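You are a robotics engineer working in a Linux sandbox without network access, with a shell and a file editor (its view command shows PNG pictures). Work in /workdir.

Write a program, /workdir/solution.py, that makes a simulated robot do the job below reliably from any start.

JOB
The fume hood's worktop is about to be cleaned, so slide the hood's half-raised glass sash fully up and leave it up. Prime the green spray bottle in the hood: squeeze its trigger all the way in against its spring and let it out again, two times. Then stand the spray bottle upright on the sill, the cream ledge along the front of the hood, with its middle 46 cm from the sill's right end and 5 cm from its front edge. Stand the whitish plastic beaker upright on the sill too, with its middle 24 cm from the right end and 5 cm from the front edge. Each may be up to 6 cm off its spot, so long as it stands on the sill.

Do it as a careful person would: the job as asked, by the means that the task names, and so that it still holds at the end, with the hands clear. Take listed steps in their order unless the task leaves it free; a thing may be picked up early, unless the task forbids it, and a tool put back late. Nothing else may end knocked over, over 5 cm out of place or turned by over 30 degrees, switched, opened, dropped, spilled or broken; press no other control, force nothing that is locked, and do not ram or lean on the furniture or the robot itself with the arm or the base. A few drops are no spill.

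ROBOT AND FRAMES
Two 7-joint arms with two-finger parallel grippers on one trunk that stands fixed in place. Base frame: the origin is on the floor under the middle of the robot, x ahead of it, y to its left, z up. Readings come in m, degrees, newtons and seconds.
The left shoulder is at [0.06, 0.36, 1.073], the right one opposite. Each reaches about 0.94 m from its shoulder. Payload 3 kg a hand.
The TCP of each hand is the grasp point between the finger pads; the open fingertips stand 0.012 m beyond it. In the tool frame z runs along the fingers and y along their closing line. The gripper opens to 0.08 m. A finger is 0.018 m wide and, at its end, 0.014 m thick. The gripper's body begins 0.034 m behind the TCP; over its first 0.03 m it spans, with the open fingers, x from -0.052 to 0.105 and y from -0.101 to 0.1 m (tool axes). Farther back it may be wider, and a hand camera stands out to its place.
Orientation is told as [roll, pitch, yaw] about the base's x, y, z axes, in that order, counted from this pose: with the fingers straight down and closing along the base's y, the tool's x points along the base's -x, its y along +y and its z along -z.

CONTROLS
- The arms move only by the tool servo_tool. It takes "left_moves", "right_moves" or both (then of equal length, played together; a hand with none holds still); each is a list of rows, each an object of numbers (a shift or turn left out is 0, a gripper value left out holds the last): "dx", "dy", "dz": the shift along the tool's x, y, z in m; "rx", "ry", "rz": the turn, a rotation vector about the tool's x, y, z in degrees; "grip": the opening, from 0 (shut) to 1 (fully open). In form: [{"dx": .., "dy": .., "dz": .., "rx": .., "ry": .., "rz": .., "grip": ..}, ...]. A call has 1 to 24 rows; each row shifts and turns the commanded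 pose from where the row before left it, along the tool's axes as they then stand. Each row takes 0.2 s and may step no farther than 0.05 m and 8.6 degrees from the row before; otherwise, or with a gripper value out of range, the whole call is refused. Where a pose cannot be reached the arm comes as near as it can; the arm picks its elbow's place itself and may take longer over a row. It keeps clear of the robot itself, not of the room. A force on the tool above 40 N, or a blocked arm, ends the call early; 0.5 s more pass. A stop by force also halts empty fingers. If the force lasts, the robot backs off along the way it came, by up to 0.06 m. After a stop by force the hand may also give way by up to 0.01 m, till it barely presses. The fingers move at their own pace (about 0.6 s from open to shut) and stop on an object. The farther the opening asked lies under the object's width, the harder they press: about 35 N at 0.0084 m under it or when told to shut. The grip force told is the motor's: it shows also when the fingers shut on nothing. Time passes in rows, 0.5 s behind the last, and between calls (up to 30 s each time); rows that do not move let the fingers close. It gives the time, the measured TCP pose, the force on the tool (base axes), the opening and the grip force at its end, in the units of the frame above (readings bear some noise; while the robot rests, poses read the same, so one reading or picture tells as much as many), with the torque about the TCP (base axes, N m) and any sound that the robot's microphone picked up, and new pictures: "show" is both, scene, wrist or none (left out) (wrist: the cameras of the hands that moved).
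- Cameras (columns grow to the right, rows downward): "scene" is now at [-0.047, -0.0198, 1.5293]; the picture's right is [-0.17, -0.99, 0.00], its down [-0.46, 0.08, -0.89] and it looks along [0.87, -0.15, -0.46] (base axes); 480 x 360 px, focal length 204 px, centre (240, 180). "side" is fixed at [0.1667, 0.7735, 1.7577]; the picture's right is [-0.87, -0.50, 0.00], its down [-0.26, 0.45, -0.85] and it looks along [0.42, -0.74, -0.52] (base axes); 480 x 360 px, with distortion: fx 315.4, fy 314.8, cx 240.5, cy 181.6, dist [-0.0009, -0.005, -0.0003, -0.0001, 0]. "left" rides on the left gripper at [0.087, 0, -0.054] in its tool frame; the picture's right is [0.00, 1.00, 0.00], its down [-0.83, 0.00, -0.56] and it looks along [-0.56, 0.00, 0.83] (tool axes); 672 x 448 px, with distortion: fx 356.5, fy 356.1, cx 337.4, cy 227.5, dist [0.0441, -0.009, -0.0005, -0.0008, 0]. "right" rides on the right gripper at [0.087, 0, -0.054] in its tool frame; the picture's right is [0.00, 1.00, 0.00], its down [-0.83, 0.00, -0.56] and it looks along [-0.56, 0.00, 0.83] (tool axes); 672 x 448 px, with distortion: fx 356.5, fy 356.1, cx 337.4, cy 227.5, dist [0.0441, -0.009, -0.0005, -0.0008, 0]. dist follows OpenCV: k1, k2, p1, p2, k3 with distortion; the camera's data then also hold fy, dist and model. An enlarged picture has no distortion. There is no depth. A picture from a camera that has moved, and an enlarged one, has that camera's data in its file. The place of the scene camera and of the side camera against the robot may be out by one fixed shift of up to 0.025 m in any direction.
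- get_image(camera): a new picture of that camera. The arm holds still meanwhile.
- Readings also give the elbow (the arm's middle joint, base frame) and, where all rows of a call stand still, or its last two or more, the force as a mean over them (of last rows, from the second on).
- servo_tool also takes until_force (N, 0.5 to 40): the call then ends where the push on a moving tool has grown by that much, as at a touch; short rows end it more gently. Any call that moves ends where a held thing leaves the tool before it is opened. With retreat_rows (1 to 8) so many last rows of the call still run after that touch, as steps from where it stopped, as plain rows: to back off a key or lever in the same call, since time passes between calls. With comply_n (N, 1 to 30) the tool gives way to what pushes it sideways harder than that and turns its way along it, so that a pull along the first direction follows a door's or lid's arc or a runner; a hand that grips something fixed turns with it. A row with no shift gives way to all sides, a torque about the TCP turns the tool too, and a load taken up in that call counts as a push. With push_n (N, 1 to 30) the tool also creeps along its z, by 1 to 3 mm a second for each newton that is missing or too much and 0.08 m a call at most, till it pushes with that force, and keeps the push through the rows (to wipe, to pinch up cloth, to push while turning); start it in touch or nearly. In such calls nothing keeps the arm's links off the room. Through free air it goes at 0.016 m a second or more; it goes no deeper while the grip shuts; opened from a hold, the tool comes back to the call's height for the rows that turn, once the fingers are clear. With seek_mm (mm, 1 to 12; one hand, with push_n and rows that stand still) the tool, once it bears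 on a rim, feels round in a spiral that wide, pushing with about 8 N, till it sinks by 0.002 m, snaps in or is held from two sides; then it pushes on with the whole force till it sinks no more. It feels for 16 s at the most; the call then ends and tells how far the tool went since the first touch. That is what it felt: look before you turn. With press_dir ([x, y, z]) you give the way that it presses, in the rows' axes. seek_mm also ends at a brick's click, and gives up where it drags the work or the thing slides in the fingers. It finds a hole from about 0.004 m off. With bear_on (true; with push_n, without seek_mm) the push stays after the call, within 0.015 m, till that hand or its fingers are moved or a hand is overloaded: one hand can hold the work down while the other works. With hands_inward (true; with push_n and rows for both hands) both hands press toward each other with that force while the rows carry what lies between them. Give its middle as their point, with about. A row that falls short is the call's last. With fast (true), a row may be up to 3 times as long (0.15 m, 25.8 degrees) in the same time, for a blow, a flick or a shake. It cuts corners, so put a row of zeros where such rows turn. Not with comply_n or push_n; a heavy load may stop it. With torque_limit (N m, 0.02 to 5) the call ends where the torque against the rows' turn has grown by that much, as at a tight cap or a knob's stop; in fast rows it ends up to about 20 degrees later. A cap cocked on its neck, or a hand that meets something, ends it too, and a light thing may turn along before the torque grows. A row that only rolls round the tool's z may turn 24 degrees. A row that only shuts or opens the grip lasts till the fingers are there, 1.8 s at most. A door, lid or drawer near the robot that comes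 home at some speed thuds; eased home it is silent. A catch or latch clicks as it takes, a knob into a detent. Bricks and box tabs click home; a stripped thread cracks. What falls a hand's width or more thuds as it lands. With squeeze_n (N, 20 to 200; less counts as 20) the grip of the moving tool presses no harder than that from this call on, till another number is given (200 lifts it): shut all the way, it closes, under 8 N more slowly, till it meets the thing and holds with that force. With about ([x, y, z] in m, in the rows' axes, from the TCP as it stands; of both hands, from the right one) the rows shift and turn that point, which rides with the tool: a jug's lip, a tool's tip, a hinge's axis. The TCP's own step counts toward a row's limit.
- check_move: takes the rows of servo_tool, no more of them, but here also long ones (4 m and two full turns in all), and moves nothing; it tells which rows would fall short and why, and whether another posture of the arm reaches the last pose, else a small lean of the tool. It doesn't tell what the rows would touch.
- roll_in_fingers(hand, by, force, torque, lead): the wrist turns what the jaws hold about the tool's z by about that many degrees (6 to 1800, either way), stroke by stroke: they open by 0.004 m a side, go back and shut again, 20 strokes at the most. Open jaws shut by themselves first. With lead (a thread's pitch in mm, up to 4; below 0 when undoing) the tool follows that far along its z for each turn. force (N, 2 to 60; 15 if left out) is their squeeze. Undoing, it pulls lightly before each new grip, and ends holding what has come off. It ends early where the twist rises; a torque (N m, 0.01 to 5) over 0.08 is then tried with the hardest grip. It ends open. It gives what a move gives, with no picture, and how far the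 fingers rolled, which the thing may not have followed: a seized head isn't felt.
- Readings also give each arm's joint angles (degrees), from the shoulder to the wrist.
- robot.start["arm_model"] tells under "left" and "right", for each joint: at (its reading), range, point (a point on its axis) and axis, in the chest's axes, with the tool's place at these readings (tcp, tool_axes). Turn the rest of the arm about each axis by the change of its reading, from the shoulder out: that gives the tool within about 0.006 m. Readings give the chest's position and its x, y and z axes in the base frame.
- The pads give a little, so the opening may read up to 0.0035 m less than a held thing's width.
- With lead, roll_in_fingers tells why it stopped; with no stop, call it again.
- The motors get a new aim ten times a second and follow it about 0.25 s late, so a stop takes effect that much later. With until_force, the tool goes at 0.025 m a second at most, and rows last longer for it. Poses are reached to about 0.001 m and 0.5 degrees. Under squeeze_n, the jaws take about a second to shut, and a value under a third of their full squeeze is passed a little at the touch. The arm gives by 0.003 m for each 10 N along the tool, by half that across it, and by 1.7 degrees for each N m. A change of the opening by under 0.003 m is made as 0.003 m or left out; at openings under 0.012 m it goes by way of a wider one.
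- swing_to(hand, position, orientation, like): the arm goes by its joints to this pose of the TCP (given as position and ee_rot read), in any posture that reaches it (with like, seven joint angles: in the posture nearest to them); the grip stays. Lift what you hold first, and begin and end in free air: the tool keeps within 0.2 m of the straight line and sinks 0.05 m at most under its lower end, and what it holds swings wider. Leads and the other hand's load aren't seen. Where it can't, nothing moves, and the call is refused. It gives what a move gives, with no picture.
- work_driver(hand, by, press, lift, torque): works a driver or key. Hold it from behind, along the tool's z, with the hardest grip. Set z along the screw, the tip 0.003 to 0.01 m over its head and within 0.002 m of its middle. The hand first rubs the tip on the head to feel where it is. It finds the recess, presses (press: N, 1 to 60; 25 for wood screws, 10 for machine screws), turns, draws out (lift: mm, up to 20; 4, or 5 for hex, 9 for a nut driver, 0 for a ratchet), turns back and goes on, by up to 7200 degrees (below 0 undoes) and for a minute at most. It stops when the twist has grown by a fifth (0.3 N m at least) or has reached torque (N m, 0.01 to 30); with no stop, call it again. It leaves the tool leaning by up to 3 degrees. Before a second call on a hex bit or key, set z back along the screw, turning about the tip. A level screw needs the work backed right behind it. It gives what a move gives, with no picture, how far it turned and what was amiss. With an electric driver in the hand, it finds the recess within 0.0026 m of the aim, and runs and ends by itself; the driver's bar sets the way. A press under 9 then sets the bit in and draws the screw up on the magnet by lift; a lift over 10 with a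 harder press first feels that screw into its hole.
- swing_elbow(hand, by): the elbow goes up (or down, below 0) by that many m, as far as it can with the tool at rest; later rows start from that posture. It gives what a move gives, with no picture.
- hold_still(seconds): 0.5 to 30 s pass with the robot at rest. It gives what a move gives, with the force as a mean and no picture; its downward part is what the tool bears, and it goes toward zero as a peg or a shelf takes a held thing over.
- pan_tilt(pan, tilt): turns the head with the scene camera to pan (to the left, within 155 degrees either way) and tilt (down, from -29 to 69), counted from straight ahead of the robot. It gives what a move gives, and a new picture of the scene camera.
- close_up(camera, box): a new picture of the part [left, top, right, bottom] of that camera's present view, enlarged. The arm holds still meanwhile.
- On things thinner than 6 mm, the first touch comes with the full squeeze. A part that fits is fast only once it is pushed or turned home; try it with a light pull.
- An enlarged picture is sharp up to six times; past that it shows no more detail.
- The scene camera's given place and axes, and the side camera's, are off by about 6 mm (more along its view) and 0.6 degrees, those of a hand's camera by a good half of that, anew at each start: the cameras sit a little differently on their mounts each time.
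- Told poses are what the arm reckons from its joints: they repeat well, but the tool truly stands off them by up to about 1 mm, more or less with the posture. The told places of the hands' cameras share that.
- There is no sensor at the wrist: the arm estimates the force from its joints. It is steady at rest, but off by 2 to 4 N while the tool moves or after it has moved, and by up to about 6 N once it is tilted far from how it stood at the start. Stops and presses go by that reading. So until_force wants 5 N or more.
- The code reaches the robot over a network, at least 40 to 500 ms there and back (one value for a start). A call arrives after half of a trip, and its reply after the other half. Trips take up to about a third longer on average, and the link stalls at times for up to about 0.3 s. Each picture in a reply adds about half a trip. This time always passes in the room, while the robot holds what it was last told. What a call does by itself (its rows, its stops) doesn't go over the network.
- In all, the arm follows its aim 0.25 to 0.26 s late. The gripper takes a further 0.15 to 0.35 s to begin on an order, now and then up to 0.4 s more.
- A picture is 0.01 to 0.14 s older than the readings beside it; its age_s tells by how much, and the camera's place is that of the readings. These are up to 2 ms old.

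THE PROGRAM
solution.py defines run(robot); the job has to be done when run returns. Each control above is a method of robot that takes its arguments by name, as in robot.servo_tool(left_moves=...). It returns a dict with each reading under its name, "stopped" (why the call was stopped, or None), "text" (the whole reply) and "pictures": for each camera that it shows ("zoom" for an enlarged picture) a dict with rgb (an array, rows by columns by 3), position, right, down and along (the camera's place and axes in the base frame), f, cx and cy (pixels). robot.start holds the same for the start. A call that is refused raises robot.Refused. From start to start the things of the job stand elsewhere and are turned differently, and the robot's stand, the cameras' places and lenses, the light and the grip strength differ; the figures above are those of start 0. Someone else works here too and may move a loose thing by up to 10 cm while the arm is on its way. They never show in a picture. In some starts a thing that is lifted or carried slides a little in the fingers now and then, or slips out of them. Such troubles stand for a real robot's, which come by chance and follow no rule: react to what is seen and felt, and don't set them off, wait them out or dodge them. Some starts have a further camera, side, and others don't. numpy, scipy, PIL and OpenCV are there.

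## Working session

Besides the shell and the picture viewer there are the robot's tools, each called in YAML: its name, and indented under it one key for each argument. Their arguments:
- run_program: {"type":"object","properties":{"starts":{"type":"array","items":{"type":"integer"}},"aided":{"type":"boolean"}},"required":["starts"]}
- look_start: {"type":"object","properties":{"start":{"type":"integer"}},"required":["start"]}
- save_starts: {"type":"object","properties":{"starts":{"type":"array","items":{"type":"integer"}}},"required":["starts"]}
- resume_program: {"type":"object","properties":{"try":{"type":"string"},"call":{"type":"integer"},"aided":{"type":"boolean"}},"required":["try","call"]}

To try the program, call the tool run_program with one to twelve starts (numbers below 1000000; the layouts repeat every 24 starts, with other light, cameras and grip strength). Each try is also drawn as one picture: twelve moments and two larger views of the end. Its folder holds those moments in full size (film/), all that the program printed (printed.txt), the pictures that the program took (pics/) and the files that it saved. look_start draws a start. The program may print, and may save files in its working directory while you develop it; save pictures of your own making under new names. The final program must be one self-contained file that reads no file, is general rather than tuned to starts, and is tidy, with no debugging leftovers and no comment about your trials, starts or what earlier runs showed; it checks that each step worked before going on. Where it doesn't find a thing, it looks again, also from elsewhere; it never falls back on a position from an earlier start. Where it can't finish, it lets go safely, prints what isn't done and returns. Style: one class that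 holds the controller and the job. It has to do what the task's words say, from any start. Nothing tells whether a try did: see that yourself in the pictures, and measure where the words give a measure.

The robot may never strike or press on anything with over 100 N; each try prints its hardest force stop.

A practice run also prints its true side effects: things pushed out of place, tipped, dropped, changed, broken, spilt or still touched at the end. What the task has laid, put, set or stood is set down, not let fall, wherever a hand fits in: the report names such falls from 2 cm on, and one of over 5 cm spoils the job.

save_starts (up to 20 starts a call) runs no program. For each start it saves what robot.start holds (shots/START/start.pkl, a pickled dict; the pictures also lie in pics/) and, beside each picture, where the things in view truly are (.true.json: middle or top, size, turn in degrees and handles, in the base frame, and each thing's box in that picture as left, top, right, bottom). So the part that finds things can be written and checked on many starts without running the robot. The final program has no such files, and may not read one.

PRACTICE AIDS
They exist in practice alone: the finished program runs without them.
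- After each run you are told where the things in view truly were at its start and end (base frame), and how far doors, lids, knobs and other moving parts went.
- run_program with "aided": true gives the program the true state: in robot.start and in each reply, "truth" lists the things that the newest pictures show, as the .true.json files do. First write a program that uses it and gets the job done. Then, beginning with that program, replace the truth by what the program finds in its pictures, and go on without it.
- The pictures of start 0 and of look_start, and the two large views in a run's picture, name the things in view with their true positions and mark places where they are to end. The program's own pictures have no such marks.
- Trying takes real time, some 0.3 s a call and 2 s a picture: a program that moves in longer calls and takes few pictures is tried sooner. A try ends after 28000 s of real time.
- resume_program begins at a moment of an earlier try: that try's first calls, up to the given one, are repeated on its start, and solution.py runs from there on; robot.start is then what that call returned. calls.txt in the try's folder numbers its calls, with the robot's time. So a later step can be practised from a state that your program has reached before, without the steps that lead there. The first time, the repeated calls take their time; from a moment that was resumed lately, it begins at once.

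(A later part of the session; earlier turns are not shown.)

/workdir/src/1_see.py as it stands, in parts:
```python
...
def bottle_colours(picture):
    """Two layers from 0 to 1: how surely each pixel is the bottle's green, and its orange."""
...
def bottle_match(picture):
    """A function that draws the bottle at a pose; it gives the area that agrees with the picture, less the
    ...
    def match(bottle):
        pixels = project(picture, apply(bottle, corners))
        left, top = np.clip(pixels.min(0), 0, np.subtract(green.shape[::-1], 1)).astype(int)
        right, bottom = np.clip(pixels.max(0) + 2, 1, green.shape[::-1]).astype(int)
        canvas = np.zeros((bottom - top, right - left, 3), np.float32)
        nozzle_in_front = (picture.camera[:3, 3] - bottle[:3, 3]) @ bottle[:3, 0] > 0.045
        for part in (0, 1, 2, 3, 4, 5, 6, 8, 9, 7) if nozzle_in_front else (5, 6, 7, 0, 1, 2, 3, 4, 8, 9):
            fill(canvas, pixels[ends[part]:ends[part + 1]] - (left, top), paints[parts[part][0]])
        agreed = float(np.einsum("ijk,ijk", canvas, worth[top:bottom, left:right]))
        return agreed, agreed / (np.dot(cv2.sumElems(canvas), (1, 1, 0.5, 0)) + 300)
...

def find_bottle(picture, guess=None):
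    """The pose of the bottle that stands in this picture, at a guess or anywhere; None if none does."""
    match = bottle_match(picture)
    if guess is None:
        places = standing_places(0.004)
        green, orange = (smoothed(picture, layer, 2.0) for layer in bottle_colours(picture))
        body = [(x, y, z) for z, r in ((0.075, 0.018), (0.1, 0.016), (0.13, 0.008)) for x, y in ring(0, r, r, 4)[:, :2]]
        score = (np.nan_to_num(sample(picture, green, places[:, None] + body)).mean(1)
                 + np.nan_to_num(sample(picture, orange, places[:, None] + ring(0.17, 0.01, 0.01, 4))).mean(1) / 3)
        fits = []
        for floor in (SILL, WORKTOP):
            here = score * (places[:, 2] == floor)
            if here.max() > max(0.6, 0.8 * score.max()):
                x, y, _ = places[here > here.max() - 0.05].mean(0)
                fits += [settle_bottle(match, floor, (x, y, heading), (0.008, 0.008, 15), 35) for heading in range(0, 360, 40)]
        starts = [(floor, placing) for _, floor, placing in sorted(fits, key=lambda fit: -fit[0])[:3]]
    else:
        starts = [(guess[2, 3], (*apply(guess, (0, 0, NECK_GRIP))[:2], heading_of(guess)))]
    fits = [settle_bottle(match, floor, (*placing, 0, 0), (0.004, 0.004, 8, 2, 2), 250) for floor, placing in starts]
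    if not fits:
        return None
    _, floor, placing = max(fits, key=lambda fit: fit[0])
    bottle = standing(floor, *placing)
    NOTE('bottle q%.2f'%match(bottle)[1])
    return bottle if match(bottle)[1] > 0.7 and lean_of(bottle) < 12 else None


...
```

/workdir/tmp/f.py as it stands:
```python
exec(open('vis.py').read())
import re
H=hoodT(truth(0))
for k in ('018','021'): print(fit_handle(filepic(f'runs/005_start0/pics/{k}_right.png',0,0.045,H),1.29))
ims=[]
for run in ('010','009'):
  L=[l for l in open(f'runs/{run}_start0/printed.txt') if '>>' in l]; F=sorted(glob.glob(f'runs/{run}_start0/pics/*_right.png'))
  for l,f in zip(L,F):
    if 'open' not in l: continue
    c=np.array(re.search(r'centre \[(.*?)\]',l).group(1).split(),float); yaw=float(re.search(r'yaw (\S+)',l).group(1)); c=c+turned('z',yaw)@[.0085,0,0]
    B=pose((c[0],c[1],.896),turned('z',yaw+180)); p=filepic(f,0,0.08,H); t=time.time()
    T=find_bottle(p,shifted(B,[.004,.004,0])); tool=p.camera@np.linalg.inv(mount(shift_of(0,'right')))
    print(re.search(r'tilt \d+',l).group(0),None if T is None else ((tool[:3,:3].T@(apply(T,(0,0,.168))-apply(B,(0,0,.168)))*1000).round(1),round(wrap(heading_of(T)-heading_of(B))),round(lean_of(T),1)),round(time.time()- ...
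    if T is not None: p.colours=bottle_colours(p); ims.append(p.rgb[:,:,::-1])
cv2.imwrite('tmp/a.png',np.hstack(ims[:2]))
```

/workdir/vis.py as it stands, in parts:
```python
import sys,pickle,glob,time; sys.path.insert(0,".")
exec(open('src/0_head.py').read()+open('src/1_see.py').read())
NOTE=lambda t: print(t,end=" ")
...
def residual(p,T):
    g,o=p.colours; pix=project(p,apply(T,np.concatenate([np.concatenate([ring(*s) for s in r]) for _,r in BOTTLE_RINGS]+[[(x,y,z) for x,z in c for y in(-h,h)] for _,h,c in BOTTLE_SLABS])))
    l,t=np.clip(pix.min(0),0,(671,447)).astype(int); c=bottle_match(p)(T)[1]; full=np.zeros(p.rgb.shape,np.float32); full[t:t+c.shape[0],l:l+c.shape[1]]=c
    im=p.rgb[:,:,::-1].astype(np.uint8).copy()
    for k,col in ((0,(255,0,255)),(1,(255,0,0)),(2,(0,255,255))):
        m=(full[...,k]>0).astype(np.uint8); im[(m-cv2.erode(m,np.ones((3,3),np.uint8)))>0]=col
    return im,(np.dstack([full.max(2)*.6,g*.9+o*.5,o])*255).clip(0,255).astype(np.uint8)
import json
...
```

View /workdir/tmp/a.png

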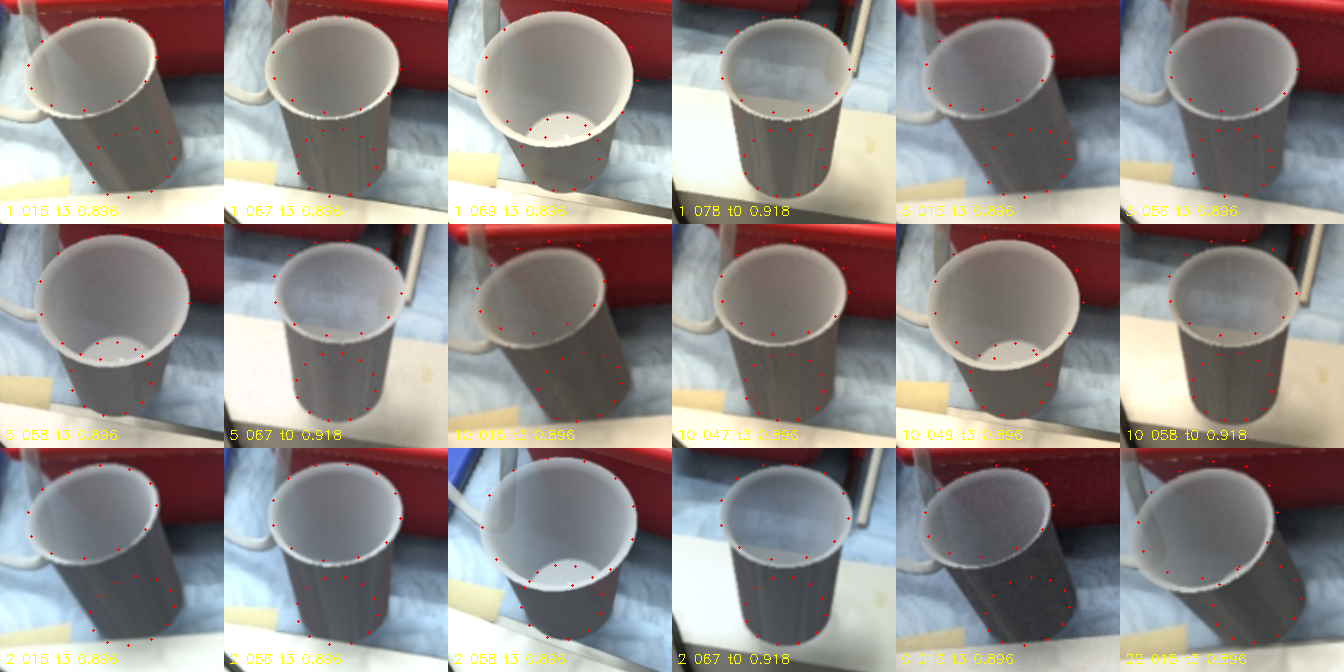

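```bash
cd /workdir && python3 - <<'EOF'
s=open('src/1_see.py').read()
s=s.replace("        agreed = float(","        match.canvas=canvas#DEV\n        agreed = float(")
s=s.replace("match(bottle)[1] > 0.7 and","match(bottle)[1] > least and").replace("def find_bottle(picture, guess=None):","def find_bottle(picture, guess=None, least=0.65):")
open('src/1_see.py','w').write(s)
s=open('vis.py').read()
s=s.replace("c=bottle_match(p)(T)[1];","m=bottle_match(p); m(T); c=m.canvas;").replace("g,o=p.colours;","g,o=bottle_colours(p);").replace("full.max(2)*.6","(full.max(2)>0)*.6")
open('vis.py','w').write(s)
s=open('tmp/f.py').read()
s=s.replace("[.004,.004,0]))","[.004,.004,0]),0.1)").replace("p.colours=bottle_colours(p); ims.append(p.rgb[:,:,::-1])","ims.append(np.vstack(residual(p,T)))").replace("ims[:2]","[ims[0],ims[4]]")
open('tmp/f.py','w').write(s)
EOF
OMP_NUM_THREADS=1 python3 tmp/f.py | sed 's/np.float64//'
```

```text
handle q0.66 0.97 [0.01625 0.1805  1.26775]
handle q0.59 0.93 [0.01775 0.1795  1.2675 ]
bottle q0.46 tilt 0 (array([-0.1, -0.1,  1.4]), -3, (2.8)) 0.72
bottle q0.39 tilt 0 (array([-0.3, -0.6,  1.3]), -3, (3.7)) 0.65
bottle q0.40 tilt 0 (array([-0.1, -0.5,  1.4]), -3, (2.2)) 0.67
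bottle q0.39 tilt 0 (array([-0.1,  0.8,  1.8]), -3, (3.0)) 0.64
bottle q0.34 tilt 1 (array([0. , 1. , 2.7]), -2, (2.1)) 0.59
bottle q0.43 tilt 0 (array([-0.2,  0.4,  1.6]), -2, (3.2)) 0.7
bottle q0.40 tilt 0 (array([-0. , -0.3,  0.5]), -2, (1.2)) 0.72
bottle q0.38 tilt 0 (array([ 0. , -0.7,  1.3]), -1, (1.1)) 0.62
bottle q0.46 tilt 0 (array([-0.1, -0.1,  1.4]), -3, (2.8)) 0.75
bottle q0.41 tilt 0 (array([ 0.1, -1.4,  1.6]), -2, (0.6)) 0.57
bottle q0.38 tilt 0 (array([-0.1, -0.7,  0.3]), -2, (2.1)) 0.64
bottle q0.44 tilt 0 (array([-0.1,  0.3,  1.7]), -3, (2.8)) 0.67
bottle q0.42 tilt 1 (array([-0.5, -0.9,  2.1]), -4, (4.7)) 0.64
bottle q0.44 tilt 0 (array([-0. , -0. ,  1.7]), -3, (2.1)) 0.76
bottle q0.46 tilt 0 (array([-0. , -0.1,  0.9]), -2, (1.5)) 0.67
bottle q0.43 tilt 0 (array([ 0.1, -0.4,  1.5]), -1, (0.6)) 0.68
bottle q0.44 tilt 0 (array([0. , 0.1, 1.1]), -2, (1.2)) 0.68
bottle q0.49 tilt 0 (array([-0.3,  1. ,  2.3]), -2, (4.2)) 0.76
bottle q0.58 tilt 2 (array([-0.2, -1.4,  1.6]), -2, (3.4)) 0.67
bottle q0.46 tilt 1 (array([ 0.1, -0.9,  1.8]), -3, (0.7)) 0.65
bottle q0.55 tilt 1 (array([-0.1, -0.4,  1.3]), -3, (2.4)) 0.86
```

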